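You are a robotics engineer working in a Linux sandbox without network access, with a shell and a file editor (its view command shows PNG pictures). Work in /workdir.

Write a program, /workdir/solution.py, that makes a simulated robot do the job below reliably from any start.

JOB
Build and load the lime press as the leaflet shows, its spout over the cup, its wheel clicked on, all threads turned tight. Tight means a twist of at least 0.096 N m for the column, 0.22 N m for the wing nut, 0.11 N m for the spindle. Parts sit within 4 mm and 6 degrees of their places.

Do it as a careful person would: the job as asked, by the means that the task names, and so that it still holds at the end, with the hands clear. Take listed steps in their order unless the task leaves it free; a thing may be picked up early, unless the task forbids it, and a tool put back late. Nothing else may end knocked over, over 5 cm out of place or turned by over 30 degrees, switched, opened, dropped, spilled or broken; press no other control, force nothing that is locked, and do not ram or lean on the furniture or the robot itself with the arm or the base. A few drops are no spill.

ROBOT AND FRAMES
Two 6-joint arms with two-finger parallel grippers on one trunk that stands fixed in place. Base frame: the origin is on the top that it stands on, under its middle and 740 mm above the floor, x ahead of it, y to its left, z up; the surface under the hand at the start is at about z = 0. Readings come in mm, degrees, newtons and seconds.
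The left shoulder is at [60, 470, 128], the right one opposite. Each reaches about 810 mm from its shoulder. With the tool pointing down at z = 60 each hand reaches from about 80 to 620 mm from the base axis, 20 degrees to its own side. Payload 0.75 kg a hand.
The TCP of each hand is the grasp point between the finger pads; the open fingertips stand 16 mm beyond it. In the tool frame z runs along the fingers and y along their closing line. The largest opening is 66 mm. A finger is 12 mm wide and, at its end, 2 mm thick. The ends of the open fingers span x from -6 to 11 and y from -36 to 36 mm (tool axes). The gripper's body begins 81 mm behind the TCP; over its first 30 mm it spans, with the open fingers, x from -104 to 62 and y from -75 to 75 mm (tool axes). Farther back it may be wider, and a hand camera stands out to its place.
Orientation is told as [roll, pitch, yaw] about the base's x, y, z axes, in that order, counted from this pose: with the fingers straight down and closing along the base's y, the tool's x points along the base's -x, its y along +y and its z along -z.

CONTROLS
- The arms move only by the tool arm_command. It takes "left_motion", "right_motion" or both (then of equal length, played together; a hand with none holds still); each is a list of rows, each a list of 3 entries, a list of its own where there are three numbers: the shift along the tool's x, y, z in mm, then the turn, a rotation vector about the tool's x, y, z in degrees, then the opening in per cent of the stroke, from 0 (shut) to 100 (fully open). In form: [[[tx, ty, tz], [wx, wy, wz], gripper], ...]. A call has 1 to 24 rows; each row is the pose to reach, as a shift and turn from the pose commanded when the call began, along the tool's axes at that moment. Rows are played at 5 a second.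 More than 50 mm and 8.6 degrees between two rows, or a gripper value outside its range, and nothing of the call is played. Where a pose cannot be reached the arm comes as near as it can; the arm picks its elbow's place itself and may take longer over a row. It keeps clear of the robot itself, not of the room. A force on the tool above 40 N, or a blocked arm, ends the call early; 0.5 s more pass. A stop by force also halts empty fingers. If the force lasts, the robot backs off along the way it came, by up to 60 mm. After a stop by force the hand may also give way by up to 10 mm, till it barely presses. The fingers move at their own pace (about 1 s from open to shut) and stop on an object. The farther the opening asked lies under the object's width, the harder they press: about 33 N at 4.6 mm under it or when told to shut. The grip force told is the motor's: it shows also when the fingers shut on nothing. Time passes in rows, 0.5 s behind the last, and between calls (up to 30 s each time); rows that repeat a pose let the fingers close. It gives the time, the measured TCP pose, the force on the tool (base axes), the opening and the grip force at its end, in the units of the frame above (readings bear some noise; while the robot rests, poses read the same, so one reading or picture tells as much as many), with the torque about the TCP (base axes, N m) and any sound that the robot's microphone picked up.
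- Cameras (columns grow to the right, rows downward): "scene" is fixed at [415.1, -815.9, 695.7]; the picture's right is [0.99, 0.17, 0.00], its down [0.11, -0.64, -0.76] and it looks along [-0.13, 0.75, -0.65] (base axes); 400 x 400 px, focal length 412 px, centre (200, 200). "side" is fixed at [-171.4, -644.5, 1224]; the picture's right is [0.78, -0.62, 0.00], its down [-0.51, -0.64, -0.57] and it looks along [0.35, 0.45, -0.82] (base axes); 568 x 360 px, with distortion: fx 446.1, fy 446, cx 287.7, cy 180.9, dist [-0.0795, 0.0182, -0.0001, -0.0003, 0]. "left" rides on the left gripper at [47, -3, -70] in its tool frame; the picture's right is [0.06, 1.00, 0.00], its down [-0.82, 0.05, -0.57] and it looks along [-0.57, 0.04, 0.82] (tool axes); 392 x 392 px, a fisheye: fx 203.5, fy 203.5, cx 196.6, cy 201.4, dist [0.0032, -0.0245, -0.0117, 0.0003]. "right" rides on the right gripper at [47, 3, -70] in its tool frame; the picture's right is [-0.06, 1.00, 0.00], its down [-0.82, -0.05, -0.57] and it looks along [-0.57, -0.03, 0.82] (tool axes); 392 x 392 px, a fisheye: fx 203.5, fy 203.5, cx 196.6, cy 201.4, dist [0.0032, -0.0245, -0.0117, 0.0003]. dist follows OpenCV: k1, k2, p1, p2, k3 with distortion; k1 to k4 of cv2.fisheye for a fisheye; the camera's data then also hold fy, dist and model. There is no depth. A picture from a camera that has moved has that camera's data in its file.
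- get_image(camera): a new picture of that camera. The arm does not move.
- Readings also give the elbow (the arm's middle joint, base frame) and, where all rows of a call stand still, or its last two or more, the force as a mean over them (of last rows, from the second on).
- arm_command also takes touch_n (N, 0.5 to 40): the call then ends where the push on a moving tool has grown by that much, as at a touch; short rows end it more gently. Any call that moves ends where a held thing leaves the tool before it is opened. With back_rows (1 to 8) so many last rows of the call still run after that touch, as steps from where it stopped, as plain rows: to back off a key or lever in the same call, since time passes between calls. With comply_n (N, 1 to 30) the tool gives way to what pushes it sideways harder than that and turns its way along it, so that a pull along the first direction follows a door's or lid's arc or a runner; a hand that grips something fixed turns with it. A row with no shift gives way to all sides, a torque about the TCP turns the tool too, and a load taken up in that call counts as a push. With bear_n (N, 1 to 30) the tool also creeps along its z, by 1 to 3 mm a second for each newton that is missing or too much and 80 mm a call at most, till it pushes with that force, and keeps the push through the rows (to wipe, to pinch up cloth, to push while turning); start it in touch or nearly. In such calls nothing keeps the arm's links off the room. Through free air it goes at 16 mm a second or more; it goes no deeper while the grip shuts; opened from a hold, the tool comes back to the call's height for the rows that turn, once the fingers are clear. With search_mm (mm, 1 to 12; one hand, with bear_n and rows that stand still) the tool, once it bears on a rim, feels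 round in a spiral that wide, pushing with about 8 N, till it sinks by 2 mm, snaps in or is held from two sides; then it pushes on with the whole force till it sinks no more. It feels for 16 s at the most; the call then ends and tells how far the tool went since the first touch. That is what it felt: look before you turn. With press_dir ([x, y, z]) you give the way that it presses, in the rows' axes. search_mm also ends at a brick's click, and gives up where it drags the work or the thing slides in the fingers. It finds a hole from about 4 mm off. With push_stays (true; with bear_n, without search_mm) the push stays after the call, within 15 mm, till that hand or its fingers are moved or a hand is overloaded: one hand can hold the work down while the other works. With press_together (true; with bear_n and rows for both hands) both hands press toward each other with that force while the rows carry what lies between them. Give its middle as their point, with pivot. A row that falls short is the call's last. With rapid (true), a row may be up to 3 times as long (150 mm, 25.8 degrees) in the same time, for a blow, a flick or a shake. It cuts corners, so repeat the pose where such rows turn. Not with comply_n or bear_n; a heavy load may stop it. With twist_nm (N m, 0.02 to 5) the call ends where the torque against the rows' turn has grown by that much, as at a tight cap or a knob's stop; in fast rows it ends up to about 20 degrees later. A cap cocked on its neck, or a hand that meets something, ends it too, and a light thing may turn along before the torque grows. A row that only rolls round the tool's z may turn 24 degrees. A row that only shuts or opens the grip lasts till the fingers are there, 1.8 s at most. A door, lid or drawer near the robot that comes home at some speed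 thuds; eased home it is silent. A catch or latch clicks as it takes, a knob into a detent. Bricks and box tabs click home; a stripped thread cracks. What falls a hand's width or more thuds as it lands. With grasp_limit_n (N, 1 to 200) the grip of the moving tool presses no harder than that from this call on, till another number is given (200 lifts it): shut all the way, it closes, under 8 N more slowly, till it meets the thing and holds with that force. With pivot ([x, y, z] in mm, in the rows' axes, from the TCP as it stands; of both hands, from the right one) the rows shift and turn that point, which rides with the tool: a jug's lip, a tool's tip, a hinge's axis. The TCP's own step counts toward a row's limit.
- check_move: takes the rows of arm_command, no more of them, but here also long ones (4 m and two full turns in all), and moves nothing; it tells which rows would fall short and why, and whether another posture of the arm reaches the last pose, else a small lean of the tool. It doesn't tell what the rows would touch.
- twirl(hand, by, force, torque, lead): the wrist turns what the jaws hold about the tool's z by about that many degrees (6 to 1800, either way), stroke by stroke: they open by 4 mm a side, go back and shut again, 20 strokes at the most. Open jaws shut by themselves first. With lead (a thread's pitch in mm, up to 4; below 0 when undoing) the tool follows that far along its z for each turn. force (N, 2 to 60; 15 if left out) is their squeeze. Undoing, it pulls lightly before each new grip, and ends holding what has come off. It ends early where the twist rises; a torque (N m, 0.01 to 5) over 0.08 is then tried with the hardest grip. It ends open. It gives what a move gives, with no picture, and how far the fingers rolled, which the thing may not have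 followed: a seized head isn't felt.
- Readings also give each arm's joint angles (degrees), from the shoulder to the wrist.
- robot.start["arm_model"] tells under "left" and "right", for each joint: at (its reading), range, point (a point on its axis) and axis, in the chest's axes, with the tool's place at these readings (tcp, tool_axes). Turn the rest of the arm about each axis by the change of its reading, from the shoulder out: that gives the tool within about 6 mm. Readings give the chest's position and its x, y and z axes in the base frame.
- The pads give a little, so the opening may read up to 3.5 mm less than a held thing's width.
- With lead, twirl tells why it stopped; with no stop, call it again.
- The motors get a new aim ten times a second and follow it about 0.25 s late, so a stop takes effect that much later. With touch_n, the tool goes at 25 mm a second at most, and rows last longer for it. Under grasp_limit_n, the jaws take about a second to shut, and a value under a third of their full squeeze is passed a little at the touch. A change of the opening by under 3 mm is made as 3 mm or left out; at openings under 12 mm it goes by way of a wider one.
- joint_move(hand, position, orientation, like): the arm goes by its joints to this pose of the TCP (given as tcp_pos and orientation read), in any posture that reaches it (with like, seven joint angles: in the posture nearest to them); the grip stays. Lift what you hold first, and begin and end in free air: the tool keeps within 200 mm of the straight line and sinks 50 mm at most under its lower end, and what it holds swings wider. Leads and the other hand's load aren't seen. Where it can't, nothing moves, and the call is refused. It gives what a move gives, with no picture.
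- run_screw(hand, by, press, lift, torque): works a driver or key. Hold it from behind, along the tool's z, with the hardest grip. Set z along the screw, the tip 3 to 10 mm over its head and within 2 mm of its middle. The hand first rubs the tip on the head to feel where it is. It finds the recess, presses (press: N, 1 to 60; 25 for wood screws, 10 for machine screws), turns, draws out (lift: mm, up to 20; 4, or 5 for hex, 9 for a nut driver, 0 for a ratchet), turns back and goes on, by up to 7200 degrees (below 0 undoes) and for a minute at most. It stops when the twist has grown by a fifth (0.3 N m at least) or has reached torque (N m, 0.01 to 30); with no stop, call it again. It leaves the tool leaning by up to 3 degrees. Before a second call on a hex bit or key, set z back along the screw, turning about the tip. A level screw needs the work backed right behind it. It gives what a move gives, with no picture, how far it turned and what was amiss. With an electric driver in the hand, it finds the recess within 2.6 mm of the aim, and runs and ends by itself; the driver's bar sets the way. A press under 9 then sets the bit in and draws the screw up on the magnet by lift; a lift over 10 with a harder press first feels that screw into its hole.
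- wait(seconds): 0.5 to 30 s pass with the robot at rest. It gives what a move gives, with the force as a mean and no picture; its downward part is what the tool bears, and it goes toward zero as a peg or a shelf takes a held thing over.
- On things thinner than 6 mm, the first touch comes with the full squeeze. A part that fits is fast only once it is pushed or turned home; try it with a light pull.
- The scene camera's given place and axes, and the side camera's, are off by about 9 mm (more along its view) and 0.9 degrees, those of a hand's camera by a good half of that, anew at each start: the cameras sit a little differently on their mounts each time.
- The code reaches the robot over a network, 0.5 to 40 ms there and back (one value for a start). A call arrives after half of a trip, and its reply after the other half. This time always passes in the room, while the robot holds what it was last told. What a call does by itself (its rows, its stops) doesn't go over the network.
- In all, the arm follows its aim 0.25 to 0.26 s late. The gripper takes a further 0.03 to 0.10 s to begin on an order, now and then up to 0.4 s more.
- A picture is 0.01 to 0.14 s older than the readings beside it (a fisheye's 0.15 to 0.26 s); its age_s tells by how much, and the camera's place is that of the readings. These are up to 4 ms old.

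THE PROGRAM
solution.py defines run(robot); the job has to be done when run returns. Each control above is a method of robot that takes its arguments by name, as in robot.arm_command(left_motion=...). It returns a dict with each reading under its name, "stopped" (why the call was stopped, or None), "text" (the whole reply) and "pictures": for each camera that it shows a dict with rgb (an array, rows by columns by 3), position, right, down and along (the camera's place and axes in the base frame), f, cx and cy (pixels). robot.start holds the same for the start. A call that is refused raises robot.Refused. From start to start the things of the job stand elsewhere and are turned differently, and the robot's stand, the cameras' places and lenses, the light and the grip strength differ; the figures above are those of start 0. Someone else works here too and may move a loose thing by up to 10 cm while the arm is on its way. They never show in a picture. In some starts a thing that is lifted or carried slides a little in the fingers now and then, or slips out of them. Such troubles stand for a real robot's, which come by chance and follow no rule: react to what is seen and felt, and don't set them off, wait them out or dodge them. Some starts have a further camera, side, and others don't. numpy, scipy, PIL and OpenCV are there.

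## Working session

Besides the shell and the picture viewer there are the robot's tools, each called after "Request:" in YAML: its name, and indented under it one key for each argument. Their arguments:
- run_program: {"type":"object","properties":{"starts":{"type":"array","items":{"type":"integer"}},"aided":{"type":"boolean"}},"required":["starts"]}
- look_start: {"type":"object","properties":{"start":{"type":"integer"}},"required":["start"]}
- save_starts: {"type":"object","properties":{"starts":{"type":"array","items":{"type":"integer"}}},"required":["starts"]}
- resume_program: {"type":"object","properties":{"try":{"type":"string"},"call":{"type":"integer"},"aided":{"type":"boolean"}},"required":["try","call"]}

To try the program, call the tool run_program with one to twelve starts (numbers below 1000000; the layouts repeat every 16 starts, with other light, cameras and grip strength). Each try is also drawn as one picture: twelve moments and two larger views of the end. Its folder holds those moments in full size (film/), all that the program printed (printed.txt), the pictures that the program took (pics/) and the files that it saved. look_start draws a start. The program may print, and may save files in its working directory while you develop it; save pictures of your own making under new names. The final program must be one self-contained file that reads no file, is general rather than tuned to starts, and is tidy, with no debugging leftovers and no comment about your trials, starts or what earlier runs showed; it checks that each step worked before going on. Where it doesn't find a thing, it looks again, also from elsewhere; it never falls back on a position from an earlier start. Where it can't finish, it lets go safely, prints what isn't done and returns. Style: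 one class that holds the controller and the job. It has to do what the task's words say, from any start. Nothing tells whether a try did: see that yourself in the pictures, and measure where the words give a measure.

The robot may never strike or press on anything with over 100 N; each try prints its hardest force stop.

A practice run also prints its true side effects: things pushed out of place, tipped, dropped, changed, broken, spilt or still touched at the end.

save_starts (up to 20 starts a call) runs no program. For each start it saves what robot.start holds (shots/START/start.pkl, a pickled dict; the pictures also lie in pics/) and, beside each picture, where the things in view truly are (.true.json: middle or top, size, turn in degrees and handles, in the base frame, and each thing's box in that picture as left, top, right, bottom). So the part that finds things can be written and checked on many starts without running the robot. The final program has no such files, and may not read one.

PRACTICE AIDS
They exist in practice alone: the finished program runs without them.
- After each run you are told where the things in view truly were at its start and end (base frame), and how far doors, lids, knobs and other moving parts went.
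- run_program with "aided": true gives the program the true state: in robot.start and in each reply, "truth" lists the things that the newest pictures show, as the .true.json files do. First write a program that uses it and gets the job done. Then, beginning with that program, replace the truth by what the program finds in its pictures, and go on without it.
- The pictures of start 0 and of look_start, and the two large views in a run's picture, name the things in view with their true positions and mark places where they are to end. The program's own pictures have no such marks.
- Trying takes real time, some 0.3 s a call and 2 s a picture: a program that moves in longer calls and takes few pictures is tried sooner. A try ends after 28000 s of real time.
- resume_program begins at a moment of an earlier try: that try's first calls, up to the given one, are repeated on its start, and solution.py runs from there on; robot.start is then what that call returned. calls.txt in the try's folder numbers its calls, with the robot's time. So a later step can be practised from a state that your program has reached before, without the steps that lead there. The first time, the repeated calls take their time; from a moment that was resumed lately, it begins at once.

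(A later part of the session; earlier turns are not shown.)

```bash
cd /workdir && cat src/s_job.py src/x_dbg.py src/z_run.py build.sh ex_full.py src/n_sight.py src/o_stock.py
```

```text
    # ------------------------------------------------------------ the job

    def steps(self):
        """Gives each part its site, and the leaflet's steps in their order, each as what is done and with which part."""
        parts = {kind: [part for part in self.parts if part.kind == kind] for kind in SHAPES}
        (cup,), (pan,), (disc,), (basket,), (plunger,), (bar,), (spindle,), (wheel,) = (parts[kind] for kind in (
            "cup", "pan", "disc", "basket", "plunger", "crossbar", "spindle", "wheel"))
        sides, threaded = (STUD_SPAN, -STUD_SPAN), (8, 6, 6, 12, 0)
        pedestal = site([PRESS_AT, 0, 52], 8, 1.6, yaw=180, play=1.5, slack=(3.5, 4, 4, 5, 20))
        steps = [
            (self.stack, cup, site([RING_AT, 0, PLATE_TOP], 7.3, play=2, slack=(3.8, 3.5, 3.5, 5, 0))),
            (self.stack, pan, pedestal),
            (self.aim, pan, pedestal),
            (self.stack, disc, site([PRESS_AT, 0, 63.2], 8, 1.3, on=pan, play=4)),
            (self.stack, basket, site([PRESS_AT, 0, 63.2], 8, on=disc, play=6)),
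            *((self.load, lime, site([PRESS_AT, 0, 125.2 - drop], drop, release=drop, on=basket, play=9, slack=(10, 14, 7, 25, 0)))
              for lime, drop in zip(parts["lime"], (54, 42))),
            (self.stack, plunger, site([PRESS_AT, 0, 96.2], 29, release=1, on=basket, play=8)),
            (self.aim, pan, pedestal),
            *((self.fasten, column, site([PRESS_AT, side, PLATE_TOP], 16, release=5, slack=threaded))
              for column, side in zip(parts["column"], sides)),
            (self.stack, bar, site([PRESS_AT, 0, 156.5], 28.5, 1.0, yaw=90, slack=(5, 4.5, 4.5, 4, 0))),
            *((self.stack, washer, site([PRESS_AT, side, 168.5], 16.5, 1.3, release=5.5, high=True, slack=(4.5, 7, 4.2, 25, 0)))
              for washer, side in zip(parts["washer"], sides)),
            *((self.fasten, nut, site([PRESS_AT, side, 171], 14, 1.5, release=7.5, high=True, slack=threaded))
              for nut, side in zip(parts["nut"], sides)),
            (self.fasten, spindle, site([PRESS_AT, 0, 152], 22.5, 2.0, release=20, sink=1.35, high=True, slack=threaded)),
            (self.click_on, wheel, site([PRESS_AT, 0, 218], 12, 1.3, release=2, push=18, high=True, slack=(5, 7, 7, 8, 0))),
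        ]
        for _, part, part.site in steps:
            part.attempt = 0
        return [(self.move_off, part) for part in parts["nut"] + [spindle]] + [step[:2] for step in steps]

    def move_off(self, part):
        """Lays a small part that lies close to the base farther off, while the press is not yet in the way."""
        def close():
            return distance_to([(self.base(), [PLATE])], place(part.frame, part.shape.middle)[None]) < 59

        if part.attempt < 3 and part.frame is not None and close():
            views = self.locate(part)
            if close() and not self.stand_up(part, views):
                self.lay_anew(part, views, 80)

    def carry_out(self, action, part):
        """Does one step; after trouble it clears the hand and tries again."""
        searches = 0
        for part.attempt in range(7):
            try:
                return action(part)
            except (Trouble, self.robot.Refused) as trouble:
                print(f"{trouble}.")
                with contextlib.suppress(Trouble, self.robot.Refused):
                    self.recover(put_back=part.attempt % 2 or action == self.move_off)
                searches += isinstance(trouble, Missing)
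                if searches > 1:
                    break
        raise Trouble(f"the {part.kind} cannot be fitted")

    def recover(self, put_back):
        """Raises the working hand; an empty one is opened, a load may be put back to be taken anew."""
        arm = self.busy
        if arm is None:
            return
        if not arm.load:
            self.grip(arm, min(OPEN, self.width(arm) + 10), grasp_limit_n=200)
        tool = self.tool(arm)
        ways = [moved(tool, Z * 25), tool @ pose(-Z * 25), moved(tool, Z * 15 + unit(arm.shoulder - tool[:3, 3]) * 15)]
        obstacles, carried = self.obstacles([arm.load]), self.carried_points(arm)
        best = max(ways, key=lambda way: self.room_at(arm, way, obstacles, carried))
        if reach_to_spare(arm.shoulder, best) > 0:
            self.slide(arm, best, 8)
        if not arm.load:
            self.grip(arm, OPEN)
        elif put_back:
            self.put_back(arm)

    def withdraw(self):
        """Puts down what is still held and takes the hands away from the press."""
        for _ in range(3):
            with contextlib.suppress(Trouble, self.robot.Refused):
                if self.busy and self.busy.load:
                    self.put_back(self.busy)
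                if self.busy:
                    self.park(self.busy)
                return
            with contextlib.suppress(Trouble, self.robot.Refused):
                self.recover(put_back=False)

    def prepare(self):
        """Finds the base and the parts, and calibrates both hands at the base."""
        self.take_stock(self.calibrate())
        for arm in self.arms.values():
            for roll, lean in ((0, 25), (50, 5), (-50, 5)):
                with contextlib.suppress(Trouble):
                    self.view_base(arm, roll, lean, 170, 120)
        self.started = True

    def build(self):
        steps = None
        try:
            self.prepare()
            steps = self.steps()
            while steps:
                self.carry_out(*steps[0])
                steps.pop(0)
            print("The press is built and loaded.")
        except (Trouble, self.robot.Refused) as trouble:
            print(f"Stopped: {trouble}. Not fitted:", ", ".join(part.kind for action, part in steps if action not in (self.move_off, self.aim)) if steps else "all parts")
        finally:
            self.withdraw()


import pickle,time,traceback,base64,zlib,sys
np.set_printoptions(precision=1,suppress=True,linewidth=200)
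T0=time.time(); LOG=[]; TRUTH={}; STATES={}; RESUME=[]
class Spy:
    def __init__(s,robot):
        s.r=robot; s.start=robot.start; s.n=0; s.note(robot.start); s.last=robot.start
    def note(s,r):
        if r.get('truth'):
            T=r['truth']; T=T['things'] if isinstance(T,dict) else T
            for n in {t['name'] for t in T}:
                new=[t for t in T if t['name']==n]
                if len(new)>=len(TRUTH.get(n,[])): TRUTH[n]=new
                else: TRUTH[n]=new+sorted(TRUTH[n],key=lambda o:-min(norm(np.subtract(o['centre'],t['centre'])) for t in new))[:len(TRUTH[n])-len(new)]
    def __getattr__(s,k):
        f=getattr(s.r,k)
        if k=='Refused': return f
        def g(**a):
            r=f(**a); s.n+=1; s.note(r); s.last=r
            if r.get('stopped') or 'out of reach' in r.get('text','') or any(w in r.get('text','').lower() for w in('sound','click','snap','thud','crack','heard')): print('  [%d %.0fs]'%(s.n,r.get('time',0)),' / '.join(l.replace('; the commanded pose is now the measured one','') for l in r['text'].split('\n') if l and not l.startswith(('left_','right_','chest','time')) and 'joints allow' not in l)[:200])
            return r
        return g
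_look=LimePress.look
def look(c,arm,tag=None):
    v=_look(c,arm); v.tag=tag or sys._getframe(1).f_code.co_name; v.n=c.robot.n; v.t=c.reply['time']; v.truth=c.robot.last.get('truth'); v.hold=None if arm.hold is None else arm.hold.copy(); v.load=arm.load and arm.load.kind
    v.tray=c.boards['tray'].frame.copy() if 'tray' in c.boards else None; v.errors=c.errors.copy(); v.parts=[(p.kind,None if p.frame is None else p.frame.copy()) for p in c.parts]; LOG.append(v)
    if len(LOG)>24: LOG[-24]=slim(LOG[-24])
    return v
LimePress.look=look
def slim(v):
    d=dict(vars(v)); d['arm']=Data(**{k:x for k,x in vars(v.arm).items() if k not in('load',)})
    for k in ('image','blocked','cues'): d.pop(k,0)
    return Data(**d)
def mark(c,name=''):
    d={k:x for k,x in vars(c).items() if k not in('robot','reply')}
    STATES[c.robot.n]=zlib.compress(pickle.dumps(d)); pickle.dump(STATES,open('states.pkl','wb')); print('== mark',c.robot.n,'t=%.0f wall=%.0f'%(c.reply['time'],time.time()-T0),name)
def save(c):
    pickle.dump(Data(views=[slim(v) for v in LOG],errors=c.errors,doubt=c.doubt,base_guess=c.base_guess,parts=[(p.kind,p.frame) for p in c.parts]),open('log.pkl','wb'))
    pickle.dump(STATES,open('states.pkl','wb'))
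def say(c): print(' / '.join(l for l in c.reply['text'].split('\n') if l and not l.startswith(('left_','right_','chest','time'))))
def tr(name): return [(t['centre'],t['yaw'],t['tilt']) for n in TRUTH if name in n for t in TRUTH[n]]
def rel(name):
    if 'red press base' not in TRUTH: return []
    b=TRUTH['red press base'][0]; R=turn(Z*(b['yaw']+90)).T
    return [((R@(np.array(t['centre'])-[*b['centre'][:2],0])).round(1).tolist(),t['yaw'],t['tilt']) for n in TRUTH if name in n for t in TRUTH[n]]
def P(c,kind,i=0): return [p for p in c.parts if p.kind==kind][i]
def near_truth(c,part):
    m=place(inverse(c.base())@part.frame,part.shape.middle)
    return min(rel(part.kind),key=lambda x:norm(x[0]-m),default='')
def run(robot):
    if RESUME and robot.start.get('time',1)>0:
        if 'right_tcp_pos' not in robot.start: robot.start=robot.wait(seconds=0.5)
        STATE=min(RESUME,key=lambda r:abs(r[0]-robot.start['time']))[1:]
        c=LimePress.__new__(LimePress); c.robot=Spy(robot); c.robot.n=STATE[0]; c.reply=robot.start; vars(c).update(pickle.loads(zlib.decompress(base64.b64decode(STATE[1]))))
        for p in c.parts: p.shape=SHAPES.get(p.kind,p.shape); [setattr(p,k,getattr(p,k,x)) for k,x in dict(released=False,cramped=False,fallen=False,failures=[],attempt=0,hints=None,site=None,source=None).items()]
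        c.drift=getattr(c,'drift',np.eye(4))
        for k,b in c.boards.items(): b.shape=TRAY if k=='tray' else BOARD
        if 'right_tcp_pos' not in c.reply: c.reply=robot.wait(seconds=0.5)
    else: c=LimePress(Spy(robot))
    try: experiment(c)
    except Exception: traceback.print_exc(file=sys.stdout)
    finally: save(c)


def run(robot):
    LimePress(robot).build()
#!/bin/bash
# build.sh [experiment file [try:call ...]]; without arguments: the final program (debug lines stripped)
cd /workdir; if [ -n "$1" ]; then cat src/[a-w]_*.py src/x_dbg.py $1 > solution.py; else cat src/[a-w]_*.py src/z_*.py | grep -v '^ *DEBUG\b' > solution.py; fi
for a in "${@:2}"; do python3 -c "
import pickle,base64
t,n='$a'.split(':'); n=int(n); T=float([l for l in open('runs/%s/calls.txt'%t) if l.split()[:1]==[str(n)]][0].split()[1])
print('RESUME.append((%r,%d,%r))'%(T,n,base64.b64encode(pickle.load(open('runs/%s/states.pkl'%t,'rb'))[n])))" >> solution.py; done
python3 -m py_compile solution.py
def experiment(c):
    if not c.parts: c.prepare(); c.done=0; mark(c)
    steps=c.steps()
    try:
        for i,(f,p) in enumerate(steps):
            if i>=c.done:
                c.carry_out(f,p); c.done=i+1
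                if f!=c.move_off: print('TRUE',f.__name__,p.kind,near_truth(c,p),tr('base')); mark(c,p.kind)
        out='ALL DONE'
    except Trouble as e: out='FAILED %s'%e
    finally: c.withdraw()
    print(' '*2400); print(out)

    # ------------------------------------------------------------ looking

    def look(self, arm):
        self.reply = self.robot.wait(seconds=0.5)
        rgb = self.robot.get_image(camera=arm.name)["pictures"][arm.name]["rgb"]
        view = Data(arm=arm, lens=arm.lens, rgb=rgb, image=colour_image(rgb), joints=self.read_joints(arm),
                    width=self.width(arm), local=arm.local)
        return self.aligned(view)

    def camera(self, view, errors, local):
        own = errors[view.arm.errors]
        return forward(view.arm.shoulder, view.joints + own[:6] + local) @ nudged(view.arm.mount, own[6:])

    def aligned(self, view):
        """Brings a view's camera pose and the mask of its own gripper up to date."""
        view.camera = self.camera(view, self.errors, view.local)
        view.mount = nudged(view.arm.mount, self.errors[view.arm.errors][6:])
        view.blocked = grown(gripper_mask(view.lens, view.mount, view.width, view.rgb.shape[:2]), 3)
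        return view

    def learn_mount(self, arm, views):
        """Finds how the camera sits on the gripper from the outlines of the fingers."""
        sights = [Data(lens=arm.lens, image=dark_image(view.rgb), blocked=0 * view.blocked,
                       edges=lambda eye, width=view.width: finger_edges(width)) for view in views]
        prior = np.diag(ARM_DOUBT[6:] ** -2)
        result = fit(sights, lambda x: [inverse(nudged(arm.mount, x))] * len(views), prior, (30, 20, 12, 6, 3, 2))
        if result.support > 0.4:
            own = slice(arm.errors.start + 6, arm.errors.stop)
            self.errors[own] = result.x
            self.doubt[own, own] = np.linalg.inv(result.information) + np.diag([0.2, 0.2, 0.5, 0.1, 0.1, 0.1]) ** 2

    def learn_from_base(self, view, reaches=(6, 4, 2.5), hiding=()):
        """Refines the errors of the arm and the place of the base from the base's edges in a view.

        Tells whether the base has been found, or None if too little of it shows.
        """
        blocked = self.aligned(view).blocked.copy()
        for frame, solids in hiding:
            paint(blocked, view.lens, inverse(view.camera) @ frame, solids)
        information = np.eye(33) / POSTURE_DOUBT ** 2
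        information[:27, :27] = np.linalg.inv(self.doubt)

        def frames_of(x):
            errors = self.errors + x[:27]
            return [inverse(self.camera(view, errors, x[27:])) @ self.base(errors)]

        sight = Data(lens=view.lens, image=red_image(view.rgb), blocked=grown(blocked, 3), edges=base_edges)
        result = fit([sight], frames_of, information, reaches)
        if result.count < 30 or result.support < 0.45:
            return False if result.count > 60 and result.support < 0.3 else None
        self.errors = self.errors + result.x[:27]
        self.doubt = np.linalg.inv(result.information)[:27, :27]
        view.local = result.x[27:]
        self.aligned(view)
        self.follow_base()
        return True

    def follow_base(self):
        for part in self.parts:
            if part.seat is not None:
                part.frame = self.press() @ part.seat

    def survey(self, arm, shift=0):
        """Views of the arm's half of the table."""
        views = []
        for azimuth, radius, lean in ((48, 440, 8), (46, 290, 0), (14, 290, 0), (20, 440, 5)):
            with contextlib.suppress(Trouble):
                self.travel(arm, self.facing(arm, azimuth + shift, radius, 245, lean))
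                views.append(self.look(arm))
        return views

    def look_round(self, shift):
        return [view for arm in self.arms.values() for view in self.survey(arm, shift)]

    def viewpoint(self, target, yaw, lean, distance):
        """The tool pose that shows a point at this distance from the camera, clear of the fingers."""
        axes = tool_axes(yaw, lean)
        return pose(target - axes @ ([47, 0, -70] + distance * unit([-0.3, 0, 1])), axes)

    def calibrate(self):
        """Looks the table over, finds the base and learns from it how far the arms' readings are off."""
        left, right = self.arms.values()
        views = []
        for arm in (left, right):
            own = self.survey(arm)
            self.learn_mount(arm, own)
            arm.white = white_of([self.aligned(view) for view in own])
            views += own
        patch = find_patch(views, "red", PLATE_TOP, 4)
        if patch is None:
            patch = find_patch(views + self.look_round(15), "red", PLATE_TOP, 8)
        if patch is None:
            raise Trouble("the base is not to be seen")
        self.place_base(pose(patch[:3, 3], turn(Z * wrap(heading(patch[:3, 1]), 180))))
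        for arm in (right, left):
            for roll, lean, distance in ((0, 12, 300), (55, 10, 280), (0, 30, 300)):
                views.append(self.view_base(arm, roll, lean, distance, 225))
            self.park(arm)
        for view in views[:8]:
            self.learn_from_base(view, (10, 6, 4, 2.5))
        return [self.aligned(view) for view in views]

    def find_base_again(self, arm):
        """Looks at the base from farther off and, where it has been moved, takes up its new place."""
        views, self.drift = [], np.eye(4)
        self.doubt[24:, 24:] += np.diag([10, 10, 4]) ** 2
        for roll in (0, 40, -40):
            views.append(self.view_base(arm, roll, 15, 330, 280))
            if sum(bool(view.fitted) for view in views) > 1:
                return
        before = self.base_guess, self.errors.copy(), self.doubt.copy()
        self.place_base(search_base(self.base(), views))
        if sum(bool(self.learn_from_base(view, (10, 6, 4, 2.5), self.in_view())) for view in views) < 2:
            self.base_guess, self.errors, self.doubt = before
            self.follow_base()

    def place_base(self, guess):
        """Starts from a rough guess of the base's place."""
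        self.base_guess, self.errors[24:], self.doubt[24:], self.doubt[:, 24:] = guess, 0, 0, 0
        self.doubt[24:, 24:] = np.diag([15, 15, 4]) ** 2
        self.follow_base()

    def view_base(self, arm, roll, lean, distance, lowest):
        middle = place(self.base(), [0, 0, PLATE_TOP])
        azimuth = heading(middle - arm.shoulder)
        goal = self.viewpoint(middle, azimuth - arm.side * roll, lean, distance)
        goal = moved(goal, Z * max(0.0, lowest - goal[2, 3]))
        while reach_to_spare(arm.shoulder, goal) < 5 and norm((goal[:3, 3] - arm.shoulder)[:2]) > 350:
            goal = moved(goal, turn(Z * azimuth) @ X * -10)
        self.travel(arm, goal)
        view = self.look(arm)
        view.fitted = self.learn_from_base(view, (22, 14, 8, 5, 3, 2.5), self.in_view() if self.started else ())
        return view

    # ------------------------------------------------------------ finding the parts

    def take_stock(self, views):
        """Notes where the boards and all parts lie."""
        for kind, form, full, closing in (("board", BOARD, BOARD, 4), ("tray", TRAY, FULL_TRAY, 11)):
            patch = find_patch(views, full.cue, 10, closing, self.is_free)
            if patch is not None:
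                showing = best_views(full, patch, views, 4)
                fits = [fit_board(full, patch @ pose(rotation=turn(Z * yaw)), showing, 75, 6) for yaw in (0, 90, 180, 270)]
                self.boards[kind] = Data(frame=max(fits, key=evidence).frame, shape=form)
        for kind in STOCK:
            part = Data(kind=kind, shape=SHAPES[kind], frame=None, site=None, seat=None, source=None, hints=None,
                        misses=[], failures=[], fallen=False, released=False, cramped=False, attempt=0)
            self.parts.append(part)
            part.frame = next(iter(self.spot(part, views)), None)

    def is_free(self, point, part=None):
        """Whether a loose part may lie here: not under the leaflet, within the press or within another part."""
        x, y, z = place(inverse(self.base()), point)
        x -= 0.55 * max(0.0, z - 20)
        others = self.placed([part]) + [(self.base(), BASE.solids[1:] if part and part.fallen else BASE.solids)]
        return (not (x > 186 and abs(y) < 212 + 35 * (x > 200)) and distance_to(others, point[None]) > 3
                and all(norm(point[:2] - arm.shoulder[:2]) > 105 for arm in self.arms.values())
                and point[0] > (-50 if self.started else 70) and abs(point[1]) < 590 and norm(point[:2]) > 70
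                and not (part and sum(norm(point - miss) < 15 for miss in part.misses) > 1))

    def spot(self, part, views):
        """The free places at which the views may show a part, the likeliest first."""
        if not views:
            return []
        form = part.shape
        known, outlined = self.placed([part]) + [(self.base(), BASE.solids[part.fallen and form.cue != "red":])], []
        if part.fallen and (form.faint or form.gleams):
            found = outlined_places(form, [masked(view, known) for view in views], self.obstacles([part]))
            outlined = [frame for _, frame in found if self.is_free(place(frame, form.middle), part)]
            if form.faint:
                return outlined
        known.append((self.base(), LEAFLET.solids))
        if form.cue == "steel" and "board" in self.boards:
            known.append((self.boards["board"].frame, BOARD.solids))
        views = [masked(view, known) for view in views]
        tilts = form.lies if part.kind == "spindle" else (0, *form.lies[:part.fallen or part.kind == "nut"])
        levels = (5, 20) if part.fallen else (20,) if part.kind == "washer" else (5,)
        frames = sightings(form, views, tilts, levels, lambda point: self.is_free(point, part), self.floors())
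        if part.kind == "column" and "tray" in self.boards:
            stands = [pose(point) for point in place(self.boards["tray"].frame, COLUMN_PLACES)]
            frames = [frame for frame in stands if self.is_free(place(frame, form.middle), part)] + frames
        return frames[:2] + outlined[:1] + frames[2:]
```

```bash
cd /workdir; ls runs | tail -30; sed -n '/== mark 165/,$p' runs/037_start74/printed.txt | cut -c1-200 | head -90
```

```text
034_start45
034_start46
034_start47
035_start48
035_start49
035_start50
035_start51
035_start52
035_start53
035_start54
035_start55
035_start56
035_start57
035_start58
035_start62
036_start62
037_start65
037_start67
037_start68
037_start69
037_start71
037_start72
037_start74
037_start76
037_start77
037_start78
037_start84
037_start94
038_start0
039_start0
== mark 165 t=242 wall=399 pan
  measure disc [324.8 295.3  13.2] [-0.0, 0.35, 0.94] support 0.92 colour 0.92
  plan disc left lean -30 w 50.6 cost 28
  last look 0.90 0.91 [-0.  -0.1  0.3 -0.   0.  -0. ] [ 0.1 -0.1  0.2 -0.  -0.1  0. ]
  grasp [ 0.3 -0.7  0.  -0.1  0.   0.1] w 49.3 f 33.1 [2.2, -1.3, 5.5]
  hold 0.78 151 [ 0.   0.  -1.2 -0.2  0.6 -0.1]
  poke [0. 0. 0.] at [-0.8  0.4  9.5] reached -1.7 [-1.0, 1.0, 7.0]
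  poke [-0.  -0.  -1.7] at [ 0.1  0.4 11.3] reached 0.2 [0.8, 0.1, 9.5]
  poke [ 1.1  0.6 -1.7] at [-0.7  0.3  9.9] reached -0.9 [-0.4, 0.7, 7.9]
  poke [-0.   1.3 -1.7] at [-0.6 -1.4 14.8] reached -1.0 [-0.3, 1.5, 8.2]
  poke [-1.1  0.6 -1.7] at [-0.  -0.9 12.7] reached -1.5 [1.7, 0.6, 7.4]
  poke [-1.1 -0.7 -1.7] at [ 0.1 -0.3 10.2] reached -0.2 [-0.1, 0.4, 8.0]
  poke [-0.  -1.3 -1.7] at [ 0.8  0.2 11.1] reached 1.5 [-2.1, 5.3, 11.2]
  poke [ 1.1 -0.7 -1.7] at [-0.5  0.3 10.8] reached 0.3 [-1.2, 4.2, 11.0]
the disc does not go into its place.
  hold 0.81 149 [-0.4 -0.2  0.5  0.   0.7  0.1]
  poke [0. 0. 0.] at [-0.4  0.7  6.5] reached -4.3 [0.9, -0.2, 9.2]
  poke [-4.5  0.   0. ] at [ 0.2  0.4 11.4] reached -0.3 [2.0, -1.4, 7.0]
  poke [-0.  -0.  -0.3] at [ 0.3  0.3 11.4] reached -2.1 [0.5, 1.7, 4.8]
  poke [ 1.1  0.6 -0.3] at [0.9 0.8 9.1] reached -3.2 [-0.1, 1.0, 8.7]
  poke [-0.   1.3 -0.3] at [-0.1 -0.2 10.6] reached -3.4 [-0.2, 1.1, 4.5]
  poke [-1.1  0.6 -0.3] at [-0.4 -0.3 10.6] reached -3.1 [-0.9, 1.4, 2.6]
  poke [-1.1 -0.7 -0.3] at [-1.  -0.2 10.1] reached -1.7 [-0.6, 1.3, 9.1]
  poke [-0.  -1.3 -0.3] at [ 1.9 -1.2 13.5] reached -1.7 [-1.1, 3.3, 8.4]
  poke [ 1.1 -0.7 -0.3] at [ 0.8 -0.  12.6] reached -2.0 [-0.2, 1.0, 9.5]
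  poke [ 1.3  2.2 -0.3] at [ 0.3  0.2 10.5] reached -3.5 [1.0, -1.6, 7.5]
  jam 51.5 54.1
  inspect disc 0.18 0.31 [3.5 7.9] [  9.1 -12.1  12.1   7.7   0. ]
the disc does not sit in its place.
  measure disc [391.4 -67.9  55.1] [-0.3, -0.01, 0.95] support 0.57 colour 0.86
  inspect pan 0.52 0.54 [-1.   0.6] [ 1.2  0.3 -0.3  0.2  5.6]
  measure disc [393.2 -74.   50.7] [-0.13, -0.21, 0.97] support 0.69 colour 0.62
  measure disc [392.  -71.   57.7] [0.04, -0.26, 0.96] support 0.42 colour 0.63
  measure disc [ 258.5 -263.1    4.5] [0.0, 0.0, 1.0] support 0.86 colour 0.13
  measure disc [ 374.7 -246.4   -3.8] [0.0, 0.0, 1.0] support 1.00 colour 0.15
  measure disc [ 303.9 -324.5    6.5] [0.0, -0.0, 1.0] support 0.09 colour 0.00
  measure disc [ 175.2 -436.8   33.8] [-0.25, -0.03, 0.97] support 0.44 colour 0.75
  measure disc [ 187.6 -429.    41.5] [0.25, -0.13, 0.96] support 0.17 colour 0.00
  measure disc [  26.5 -288.7   14.2] [0.0, -0.1, 0.99] support 0.24 colour 0.78
  measure disc [ -26.4 -310.4   -4.5] [-0.2, -0.2, 0.96] support 0.20 colour 1.00
  measure disc [ 300.1 -337.9   26.6] [0.0, 0.0, 1.0] support 0.07 colour 0.00
  measure disc [  89.  -359.5    8.3] [-0.01, -0.29, 0.96] support 0.53 colour 0.63
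  measure disc [  74.5 -343.6   12.8] [0.0, -0.0, 1.0] support 0.05 colour 0.01
  measure disc [ 259.5 -300.5    6. ] [-0.0, -0.28, 0.96] support 0.16 colour 0.00
  measure disc [ 247.8 -458.7   24.4] [0.0, 0.0, 1.0] support 0.53 colour 0.61
  measure disc [ 248.  -446.1   26.6] [0.16, 0.19, 0.97] support 0.13 colour 0.00
  measure disc [ 155.9 -276.9    8.2] [-0.3, 0.0, 0.96] support 0.15 colour 0.16
  measure disc [ -10.6 -256.4   24. ] [-0.0, 0.0, 1.0] support 0.04 colour 0.00
  measure disc [  78.7 -372.5   23. ] [0.15, -0.3, 0.94] support 0.41 colour 0.87
  measure disc [ 129.9 -342.2   23.9] [-0.28, 0.01, 0.96] support 0.53 colour 0.61
  measure disc [ 124.  -356.4   10.5] [-0.0, -0.0, 1.0] support 0.07 colour 0.00
  measure disc [ -32.  -271.8    5. ] [0.0, -0.0, 1.0] support 0.05 colour 0.00
  measure disc [ -35.7 -238.6    7.9] [0.26, -0.0, 0.96] support 0.05 colour 0.00
  measure disc [  -3.7 -372.1   35.2] [0.0, -0.0, 1.0] support 0.36 colour 0.81
  measure disc [ -24.5 -256.3   16.9] [-0.0, -0.0, 1.0] support 0.03 colour 0.00
  measure disc [ 114.8 -309.4   17.9] [-0.28, 0.01, 0.96] support 0.53 colour 0.62
  measure disc [ 127.2 -316.9   21.1] [0.27, 0.0, 0.96] support 0.00 colour 0.00
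  measure disc [264.5 559.6  -1.8] [0.0, -0.0, 1.0] support 0.11 colour 0.02
  measure disc [160.2 476.2  17.3] [-0.28, 0.01, 0.96] support 0.38 colour 1.00
  measure disc [174.8 449.4  28.6] [0.0, 0.0, 1.0] support 0.36 colour 0.71
  measure disc [273.1 551.2   8.9] [0.0, 0.25, 0.97] support 0.13 colour 0.05
  measure disc [171.  449.7  26.1] [-0.27, -0.05, 0.96] support 0.37 colour 0.86
  measure disc [429.  519.8  26.3] [0.02, -0.29, 0.96] support 0.64 colour 0.93
  measure disc [419.3 528.3  19.6] [0.01, -0.31, 0.95] support 0.10 colour 0.03
  measure disc [296.1 574.9  20.5] [-0.0, -0.0, 1.0] support 0.35 colour 0.33
  measure disc [295.2 573.9  19.4] [-0.0, -0.0, 1.0] support 0.33 colour 0.31
  measure disc [304.9 557.9  -0.6] [-0.0, -0.0, 1.0] support 0.12 colour 0.02
  measure disc [156.7 545.9  12.3] [-0.0, 0.0, 1.0] support 0.26 colour 0.27
  measure disc [196.8 512.5   1.6] [-0.0, 0.0, 1.0] support 0.20 colour 0.05
  measure disc [302.4 556.1   5.8] [-0.01, -0.35, 0.94] support 0.11 colour 0.02
  measure disc [155.3 507.   24.1] [0.2, 0.21, 0.96] support 0.40 colour 0.73
  measure disc [146.5 566.2  -5.9] [-0.0, -0.0, 1.0] support 0.23 colour 0.09
  measure disc [107.6 167.9  36.3] [0.0, 0.0, 1.0] support 0.00 colour 0.00
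  measure disc [223.4 296.4  26.4] [-0.0, 0.0, 1.0] support 0.53 colour 0.66
  measure disc [207.3 287.9  19.8] [-0.0, 0.0, 1.0] support 0.12 colour 0.00
  measure disc [399.5 316.4  11.6] [0.0, 0.0, 1.0] support 0.18 colour 0.11
  measure disc [394.4 316.8  16.5] [0.02, 0.28, 0.96] support 0.22 colour 0.13
  measure disc [  77.4 -246.8   12.5] [-0.04, 0.0, 1.0] support 0.00 colour 0.00
  measure disc [ 94.4 256.5  33.4] [0.0, 0.0, 1.0] support 0.00 colour 0.00
  measure disc [132.7 371.9  18. ] [0.0, 0.0, 1.0] support 0.16 colour 0.23
  measure disc [119.7 403.9   5.3] [-0.2, 0.21, 0.96] support 0.26 colour 0.90
  measure disc [  91.2 -198.8   19.8] [-0.0, 0.0, 1.0] support 0.00 colour 0.00
  measure disc [ 100.7 -368.    27.1] [-0.0, -0.0, 1.0] support 0.50 colour 0.77
  measure disc [  95.  -364.8   31.8] [0.03, 0.28, 0.96] support 0.07 colour 0.28
  measure disc [-34.2 284.9  28.4] [0.0, -0.0, 1.0] support 0.06 colour 0.00
  measure disc [-49.6 429.   22.2] [0.0, 0.0, 1.0] support 0.26 colour 0.56
  measure disc [205.2 558.8  -2.2] [-0.0, -0.0, 1.0] support 0.10 colour 0.02
  measure disc [174.4 511.9  -0.3] [0.0, -0.0, 1.0] support 0.15 colour 0.27
  measure disc [ -65.3 -272.    35.3] [-0.0, 0.0, 1.0] support 0.04 colour 0.00
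  measure disc [ 105.8 -331.6   21.3] [0.0, -0.0, 1.0] support 0.52 colour 0.63
```

```bash
cd /workdir && for r in runs/03[357]_start*; do python3 - "$r" <<'E'
import sys,re
t=open(sys.argv[1]+'/printed.txt').read().split('\n')
i=[k for k,l in enumerate(t) if 'plan disc' in l]
if i:
    j=next((k for k in range(i[0],len(t)) if 'TRUE stack disc' in t[k]),len(t))
    seg=t[i[0]:j]
    print(sys.argv[1][5:], [re.sub(r' w .*','',l.strip()[10:]) for l in seg if 'plan disc' in l], 'pokes',[l.split('reached')[1].split()[0] for l in seg if 'poke' in l][:14], [l.strip()[5:] for l in seg if l.startswith('  hold')][:2])
E
done
```

```text
033_start16 ['left lean 0'] pokes ['-6.7'] ['0.69 146 [-0.6  0.1 -0.6 -0.2 -2.1 -0. ]']
033_start17 ['left lean 10'] pokes ['-5.4', '-6.4', '-6.8', '-9.6', '-3.7', '-0.1', '-8.3', '-8.7', '-7.5', '-6.1', '-5.4', '-5.7', '-4.9', '1.8'] ['0.61 137 [-0.8  0.4 -1.3 -0.2 -3.8  0. ]', '0.72 281 [ 1.6  0.2 -3.3  0.1  1.  -0.1]']
033_start18 ['left lean 10'] pokes ['-6.4', '-7.9', '-7.9', '-7.6', '0.9', '0.1', '0.1', '-0.1', '0.2', '-0.1', '-5.5', '-9.4', '1.8', '-0.3'] ['0.79 148 [-1.   0.2 -1.  -0.5 -2.   0.1]', '0.70 349 [-1.   0.5 -1.2 -0.3 -0.3  0.2]']
033_start20 ['left lean 0', 'left lean 0'] pokes ['-6.0', '-6.4', '-2.5', '-3.2', '-7.2', '-10.7'] ['0.69 137 [-0.3 -0.   1.4 -0.1 -6.  -0. ]', '0.70 304 [ 0.5  0.4 -2.  -0.   0.2  0. ]']
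033_start21 ['left lean 0'] pokes ['-2.4', '0.3', '-5.4', '-7.9', '-7.0', '-5.8', '-7.0', '1.0', '-10.8', '-7.8', '-12.3', '-9.9', '-6.0', '-5.4'] ['0.61 161 [-0.1  0.2 -0.6 -0.3 -2.1  0. ]', '0.70 380 [-0.7  0.4 -1.9  0.  -0.7  0.1]']
033_start23 ['left lean 20'] pokes ['-6.6', '-6.8', '-6.8', '-5.9', '-6.0', '0.0', '-6.7', '-5.3', '-4.9', '0.8', '-6.7', '-1.3', '1.7', '1.3'] ['0.75 131 [-0.  -0.  -0.4 -0.1 -0.8  0. ]', '0.81 271 [ 1.5  0.1  0.2  0.  -0.1 -0.1]']
033_start24 ['left lean 0'] pokes ['-6.0', '-5.6', '-8.2', '-6.6', '-10.1', '-5.6', '-9.0', '-15.1', '-4.3', '1.6', '-0.4', '-7.2', '-2.3', '1.3'] ['0.60 141 [ 1.   0.1 -0.3  0.2 -2.  -0. ]', '0.70 292 [-0.3 -2.1 -1.5  3.1 -0.3 -0.5]']
033_start25 ['left lean 0'] pokes ['-5.8', '-7.6', '-9.1', '-0.2', '-0.1', '0.1', '-0.0', '-7.9', '-9.7', '-6.8', '-6.6', '-0.0', '-0.3', '-9.7'] ['0.61 148 [ 0.2  0.1 -0.4  0.1 -2.9  0. ]', '0.68 331 [-0.8  0.5  0.4 -0.4 -0.5  0. ]']
033_start27 ['left lean 0'] pokes ['-7.0', '-7.5', '-8.0', '-5.3', '-6.5', '-9.4', '0.1', '5.2', '-11.1', '-5.8', '-9.3', '-7.4', '-10.4', '-2.6'] ['0.70 153 [-0.6  0.2  0.4 -0.3 -1.5  0. ]', '0.71 348 [-2.  -0.7 -0.4  1.2 -1.8 -0.2]']
033_start28 ['left lean 10'] pokes ['-7.1', '-4.8', '-0.6', '-6.8', '-7.4', '-5.3', '-10.1', '0.1', '0.1', '-6.7', '-7.2', '-6.4', '1.6', '-1.6'] ['0.65 136 [-0.9  0.2 -0.1 -0.2 -4.2  0. ]', '0.73 285 [-0.3  0.2 -1.5  0.1  1.3 -0.1]']
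033_start30 ['left lean 20'] pokes ['-2.6', '-0.5', '-2.5', '-5.8', '-3.7', '0.3', '-5.4', '-7.7'] ['0.61 127 [ 0.1  0.1 -0.5  0.5 -3.1 -0.2]', '0.85 256 [ 0.1  0.3 -1.7 -0.1  1.   0.1]']
033_start31 ['left lean 0'] pokes ['-6.3', '-8.3', '-4.2', '-1.4', '-5.4', '-7.7', '-2.0', '-5.7', '-8.2', '-9.2', '-7.5', '-5.9', '-5.2', '-5.8'] ['0.59 135 [-0.2  0.  -1.1  0.1 -4.5 -0. ]', '0.77 267 [ 0.  -0.2 -1.1  0.1 -0.1 -0. ]']
035_start48 ['left lean 10'] pokes ['-7.3'] ['0.55 155 [-0.9 -0.   0.4  0.1 -4.7 -0.1]']
035_start49 ['left lean 10'] pokes ['-5.4'] ['0.77 139 [-0.5  0.2  0.4 -0.2 -2.2 -0. ]']
035_start50 ['left lean 10'] pokes ['-2.6', '0.1', '-3.1', '-4.7'] ['0.68 158 [-0.5  0.2 -0.2 -0.1 -4.4 -0. ]']
035_start51 ['left lean 0'] pokes ['-6.2'] ['0.73 131 [ 0.2  0.2 -0.4 -0.2 -3.6 -0. ]']
035_start52 ['left lean 0', 'left lean 0'] pokes ['-6.0'] ['0.76 141 [-0.2  0.   0.   0.2 -2.9 -0. ]']
035_start53 ['left lean 0'] pokes ['-6.7'] ['0.72 150 [-0.9  0.1 -1.8  0.4 -2.2 -0. ]']
035_start54 ['left lean 0'] pokes ['-5.8'] ['0.68 150 [-0.1  0.1  0.5  0.2 -3.   0. ]']
035_start55 ['left lean 20'] pokes ['-1.8', '-5.3'] ['0.82 126 [-0.  -0.  -0.1  0.4 -0.3 -0.2]']
035_start56 ['left lean 0'] pokes ['-5.7'] ['0.55 142 [-1.9  0.1 -1.1  0.4 -2.2  0. ]']
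035_start57 ['left lean 0'] pokes ['-6.2'] ['0.81 146 [-0.2  0.  -1.2  0.1 -2.7  0. ]']
035_start58 ['left lean -30', 'left lean 30', 'right lean 20'] pokes ['-1.2', '-4.6', '-6.4'] ['0.86 142 [ 0.1 -0.1 -0.2 -0.1  1.5 -0. ]', '0.97 124 [-2.4  0.  -2.7  0.2 -0.3 -0.1]']
035_start62 ['left lean 20'] pokes ['-3.2', '-0.5', '-6.2'] ['0.78 126 [ 0.7  0.  -0.3  0.5 -0.6 -0.2]']
037_start65 ['left lean 10'] pokes ['-6.3'] ['0.71 131 [-0.5  0.2 -0.4 -0.2 -2.3  0. ]']
037_start67 ['left lean 0'] pokes ['-6.2'] ['0.67 133 [ 0.1  0.3 -1.2  0.2 -3.2 -0. ]']
037_start68 ['left lean 0'] pokes ['-5.6'] ['0.59 134 [ 0.5 -0.  -1.5  0.1 -3.3 -0. ]']
037_start69 ['left lean 0'] pokes ['-5.5'] ['0.63 141 [-0.6  0.4 -0.3  0.  -4.7  0. ]']
037_start71 ['left lean 20'] pokes ['-5.8'] ['0.73 139 [-0.3  0.2 -0.2 -0.1 -1.8  0. ]']
037_start72 ['left lean 0'] pokes ['-6.4'] ['0.63 146 [-0.9  0.1 -1.1 -0.4 -3.9  0. ]']
037_start74 ['left lean -30'] pokes ['-1.7', '0.2', '-0.9', '-1.0', '-1.5', '-0.2', '1.5', '0.3', '-4.3', '-0.3', '-2.1', '-3.2', '-3.4', '-3.1'] ['0.78 151 [ 0.   0.  -1.2 -0.2  0.6 -0.1]', '0.81 149 [-0.4 -0.2  0.5  0.   0.7  0.1]']
037_start76 ['left lean 10'] pokes ['-1.6', '-1.3', '-5.1'] ['0.68 138 [-0.5  0.1 -0.3 -0.3 -2.6  0.1]']
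037_start77 ['left lean 0'] pokes ['-6.1'] ['0.67 143 [-0.1  0.  -0.2  0.1 -2.9 -0. ]']
037_start78 ['left lean 20'] pokes ['-2.3', '-6.7', '3.8', '4.0', '2.3', '1.1', '2.5', '1.7', '2.6', '-5.4'] ['0.68 141 [-0.3  0.2 -0.1 -0.1 -1.5  0. ]', '0.59 133 [ 0.3 -0.2 -0.3  0.5  8.  -0.2]']
037_start84 ['left lean 0'] pokes ['-3.5', '-0.4', '-2.1', '-6.2'] ['0.65 144 [ 0.3  0.1 -0.9  0.1 -3.1  0. ]']
037_start94 ['left lean 20'] pokes ['-5.9'] ['0.69 144 [-0.2  0.  -0.2 -0.1 -0.9  0. ]']
```

```bash
cd /workdir && cat t71.py | head -60; cat t76.py | head -50; cat src/a_geom.py
```

```text
from off import *
import zlib,re,random
def near_truth(c,p): return ''
def state(run,n):
    S=pickle.load(open(f'runs/{run}/states.pkl','rb')); c=LimePress.__new__(LimePress); vars(c).update(pickle.loads(zlib.decompress(S[n])))
    for p in c.parts: p.shape=SHAPES[p.kind]; p.cramped=p.released=False
    for k,b in c.boards.items(): b.shape=TRAY if k=='tray' else BOARD
    c.reply={'left_grip_width':66,'right_grip_width':66,'time':1}
    c.allowed=lambda *a:True
    for a in c.arms.values(): setpose(c,a,c.facing(a,10,270,230))
    return c
def setpose(c,a,T):
    M=T[:3,:3]@DOWN; h=a.name
    c.reply[h+'_tcp_pos']=T[:3,3]; c.reply[h+'_orientation']=np.degrees([np.arctan2(M[2,1],M[2,2]),-np.arcsin(M[2,0]),np.arctan2(M[1,0],M[0,0])])
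def marks(run,name): return [int(m) for m in re.findall(r'== mark (\d+) \S+ \S+ %s\n'%name,open(f'runs/{run}/printed.txt').read())]
def P(c,kind,i=0): return [p for p in c.parts if p.kind==kind][i]
if __name__=='__main__':
  for run in ['033_start%d'%s for s in (16,17,18,20,21,23,24,25,27,28,30,31)]:
    for name in ('pan','plunger'):
        for mk in marks(run,name):
            c=state(run,mk); c.steps(); pan=P(c,'pan'); out=[]
            for yaw in (-18,-6,6,18):
                pan.frame=c.goal(pan)@pose(rotation=turn(Z*yaw)); aimed=c.goal(pan)
                obstacles, back = c.uprights(pan) + [(pan.frame, pan.shape.solids[:2])], pose(-Z * 35)
                options = [(grip.cost + sum(c.strain(arm, frame @ tool, (grip.opening, grip.width), obstacles) for frame in (pan.frame, aimed) for tool in (grip.tool, grip.tool @ back)), arm, grip) for arm in c.arms.values() for grip in GRIPS["spout"]]
                cost,arm,grip=min(options,key=lambda o:o[0]); out.append('%s %d %.0f'%(arm.name[0],grip.lean,cost))
            pan.frame=c.goal(pan); sp=Data(kind="spout", shape=SPOUT, frame=pan.frame @ SPOUT_AT); t=time.time()
            v=[[round(x[0]) for x in c.vantages(a,sp,[])] for a in c.arms.values()]
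            print(run,name,out,v,'%.1fs'%(time.time()-t),flush=True)
from t71 import *
c=state('035_start62',1984); c.steps(); part=P(c,'spindle')
print('tray',c.boards['tray'].frame[:3,3],heading(c.boards['tray'].frame[:3,0]),'base',c.base()[:3,3],heading(c.base()[:3,0]))
for mid,ax in (((474.7,-354,22.2),(-0.99,-0.06,0.16)),((498.7,-361.8,19),(-0.93,-0.03,0.36)),((464.3,-295.4,22.4),(-0.99,0.04,0.16))):
    R=turn_onto(Z,unit(ax)); part.frame=pose(np.array(mid)-R@part.shape.middle,R); part.failures=[]
    p=c.plan(part); print(mid,'tray coords',place(inverse(c.boards['tray'].frame),mid),'base',place(inverse(c.base()),mid),p and (p.arm.name,p.grip.lean,p.cost))
    p=c.best_grip(part,lambda *a:0); print('   any',p and (p.arm.name,p.grip.lean,p.grip.point,p.cost))
    arm=c.arms['right']; up=c.uprights(part)
    for g in GRIPS['spindle']:
        tool=part.frame@g.tool
        if tool[2,2]>-0.55 or abs(tool[2,1])>0.2: continue
        print('     ',g.lean,g.point[2],'spare %.0f'%reach_to_spare(arm.shoulder,tool),'off',c.off_floor(tool,g,c.floors())[1],'strain %.0f'%c.strain(arm,tool,(g.opening,g.width),up),'fing %.1f'%distance_to(up,place(tool,finger_points(g.opening))),'hand %.1f'%c.clearance(arm,joints_for(arm.shoulder,tool),up+c.floors(),np.zeros((0,3))), 'leaflet %.1f'%distance_to([(c.base(),LEAFLET.solids)],place(tool,HAND_POINTS)))
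"""Builds and loads the lime press with two arms, guided by the hand cameras."""
import contextlib
import itertools
from types import SimpleNamespace as Data

import cv2
import numpy as np
from scipy.spatial import ConvexHull

HANDS = ("left", "right")
OPEN = 66.0
DEBUG = True
X, Y, Z = np.eye(3)


# ---------------------------------------------------------------- poses (4 x 4, mm, degrees)

def unit(v):
    v = np.asarray(v, float)
    return v / (np.linalg.norm(v, axis=-1, keepdims=True) + 1e-12)


def norm(v):
    return float(np.linalg.norm(v))


def turn(vector):
    return cv2.Rodrigues(np.radians(np.asarray(vector, float)))[0]


def turn_vector(rotation):
    return np.degrees(cv2.Rodrigues(np.ascontiguousarray(rotation))[0].ravel())


def turn_onto(a, b):
    """The shortest turn that takes direction a to direction b."""
    axis = np.cross(a, b)
    return turn(unit(axis) * np.degrees(np.arctan2(norm(axis), np.dot(a, b))))


def angle(a, b):
    return float(np.degrees(np.arctan2(norm(np.cross(a, b)), np.dot(a, b))))


def heading(v):
    return float(np.degrees(np.arctan2(v[1], v[0])))


def wrap(degrees, period=360):
    return (degrees + period / 2) % period - period / 2


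def pose(position=(0, 0, 0), rotation=np.eye(3)):
    result = np.eye(4)
    result[:3, :3], result[:3, 3] = rotation, position
    return result


def inverse(frame):
    return pose(-frame[:3, :3].T @ frame[:3, 3], frame[:3, :3].T)


def place(frame, points):
    return np.asarray(points, float) @ frame[:3, :3].T + frame[:3, 3]


def moved(frame, shift):
    return pose(frame[:3, 3] + shift, frame[:3, :3])


def nudged(frame, step):
    """The frame shifted by step[:3] and turned about its origin by step[3:], in outer axes."""
    return pose(frame[:3, 3] + step[:3], turn(step[3:]) @ frame[:3, :3])


def difference(frame, other):
    """The step that nudges other onto frame."""
    return np.r_[frame[:3, 3] - other[:3, 3], turn_vector(frame[:3, :3] @ other[:3, :3].T)]


def swung(frame, centre, vector):
    rotation = turn(vector)
    return pose(centre + rotation @ (frame[:3, 3] - centre), rotation @ frame[:3, :3])


DOWN = np.diag([-1.0, 1.0, -1.0])


def tool_axes(yaw, lean=0.0):
    """Fingers down and closing level; a positive lean points them forward, away from the camera."""
    return turn(Z * yaw) @ turn(-Y * lean) @ DOWN


# ---------------------------------------------------------------- the arms

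UPPER_ARM, FOREARM, HAND_LENGTH = np.array([60.0, 0.0, 300.0]), 300.3, 199.8
WRIST_TO_TOOL = np.array([[0.0, 0.0, 1.0], [0.0, 1.0, 0.0], [-1.0, 0.0, 0.0]])
JOINT_PLAY = np.array([0.27, 0.55, 0.52, 0.2, 0.22, 0.36])
RESTING_PLAY = np.array([0, 0.12, 0.05, 0, 0, 0])
JOINT_LIMITS = np.array([[-170, -98, 24, -120, 18, -168], [170, 66, 172, 120, 121, 168]])


def arm_frames(shoulder, q):
    """Elbow, wrist, joint axes and tool pose for six joint angles (counted as on the right arm)."""
    waist = turn(Z * q[0])
    upper = waist @ turn(Y * q[1])
    fore = upper @ turn(Y * (q[2] - 90))
    rolled = fore @ turn(X * q[3])
    hand = rolled @ turn(Y * q[4])
    elbow = shoulder + upper @ UPPER_ARM
    wrist = elbow + fore[:, 0] * FOREARM
    axes = np.array([Z, waist[:, 1], waist[:, 1], fore[:, 0], rolled[:, 1], hand[:, 0]])
    return elbow, wrist, axes, pose(wrist + hand[:, 0] * HAND_LENGTH, hand @ turn(X * q[5]) @ WRIST_TO_TOOL)


def forward(shoulder, q):
    return arm_frames(shoulder, q)[3]


def joints_for(shoulder, tool):
    """Joint angles for a tool pose; beyond the reach the arm comes out straight."""
    wrist = tool[:3, 3] - HAND_LENGTH * tool[:3, 2] - shoulder
    upper, bend = norm(UPPER_ARM), np.degrees(np.arctan2(UPPER_ARM[0], UPPER_ARM[2]))
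    span = np.clip(norm(wrist), 20, upper + FOREARM - 1e-6)
    at_shoulder = np.degrees(np.arccos((upper ** 2 + span ** 2 - FOREARM ** 2) / (2 * upper * span)))
    at_elbow = np.degrees(np.arccos((upper ** 2 + FOREARM ** 2 - span ** 2) / (2 * upper * FOREARM)))
    q = [heading(wrist), angle(wrist, Z) - at_shoulder - bend, 180 - at_elbow + bend]
    m = (turn(Z * q[0]) @ turn(Y * (q[1] + q[2] - 90))).T @ tool[:3, :3] @ WRIST_TO_TOOL.T
    hand = [np.arctan2(m[1, 0], -m[2, 0]), np.arccos(np.clip(m[0, 0], -1, 1)), np.arctan2(m[0, 1], m[0, 2])]
    return np.r_[q, np.degrees(hand)]


def reach_to_spare(shoulder, tool):
    """How far a pose is from the end of the arm's reach (mm) or of a joint's range (degrees)."""
    q = joints_for(shoulder, tool)
    stretch = 603 - norm(tool[:3, 3] - HAND_LENGTH * tool[:3, 2] - shoulder)
    return min(stretch, np.delete(q - JOINT_LIMITS[0], 2).min(), (JOINT_LIMITS[1] - q).min())


def sag(shoulder, q):
    """How far the command has to lead each joint to carry the arm's own weight."""
    elbow, wrist, axes, tool = arm_frames(shoulder, q)
    hand = place(tool, [-10, 0, -110])

    def lever(joint, pivot, mass):
        return axes[joint] @ np.cross(mass - pivot, -Z) / 300

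    return -np.array([0, 0.2 * lever(1, shoulder, elbow) + 0.42 * lever(1, shoulder, hand),
                      0.52 * lever(2, elbow, hand), lever(3, wrist, hand), 0.75 * lever(4, wrist, hand), 0])
```

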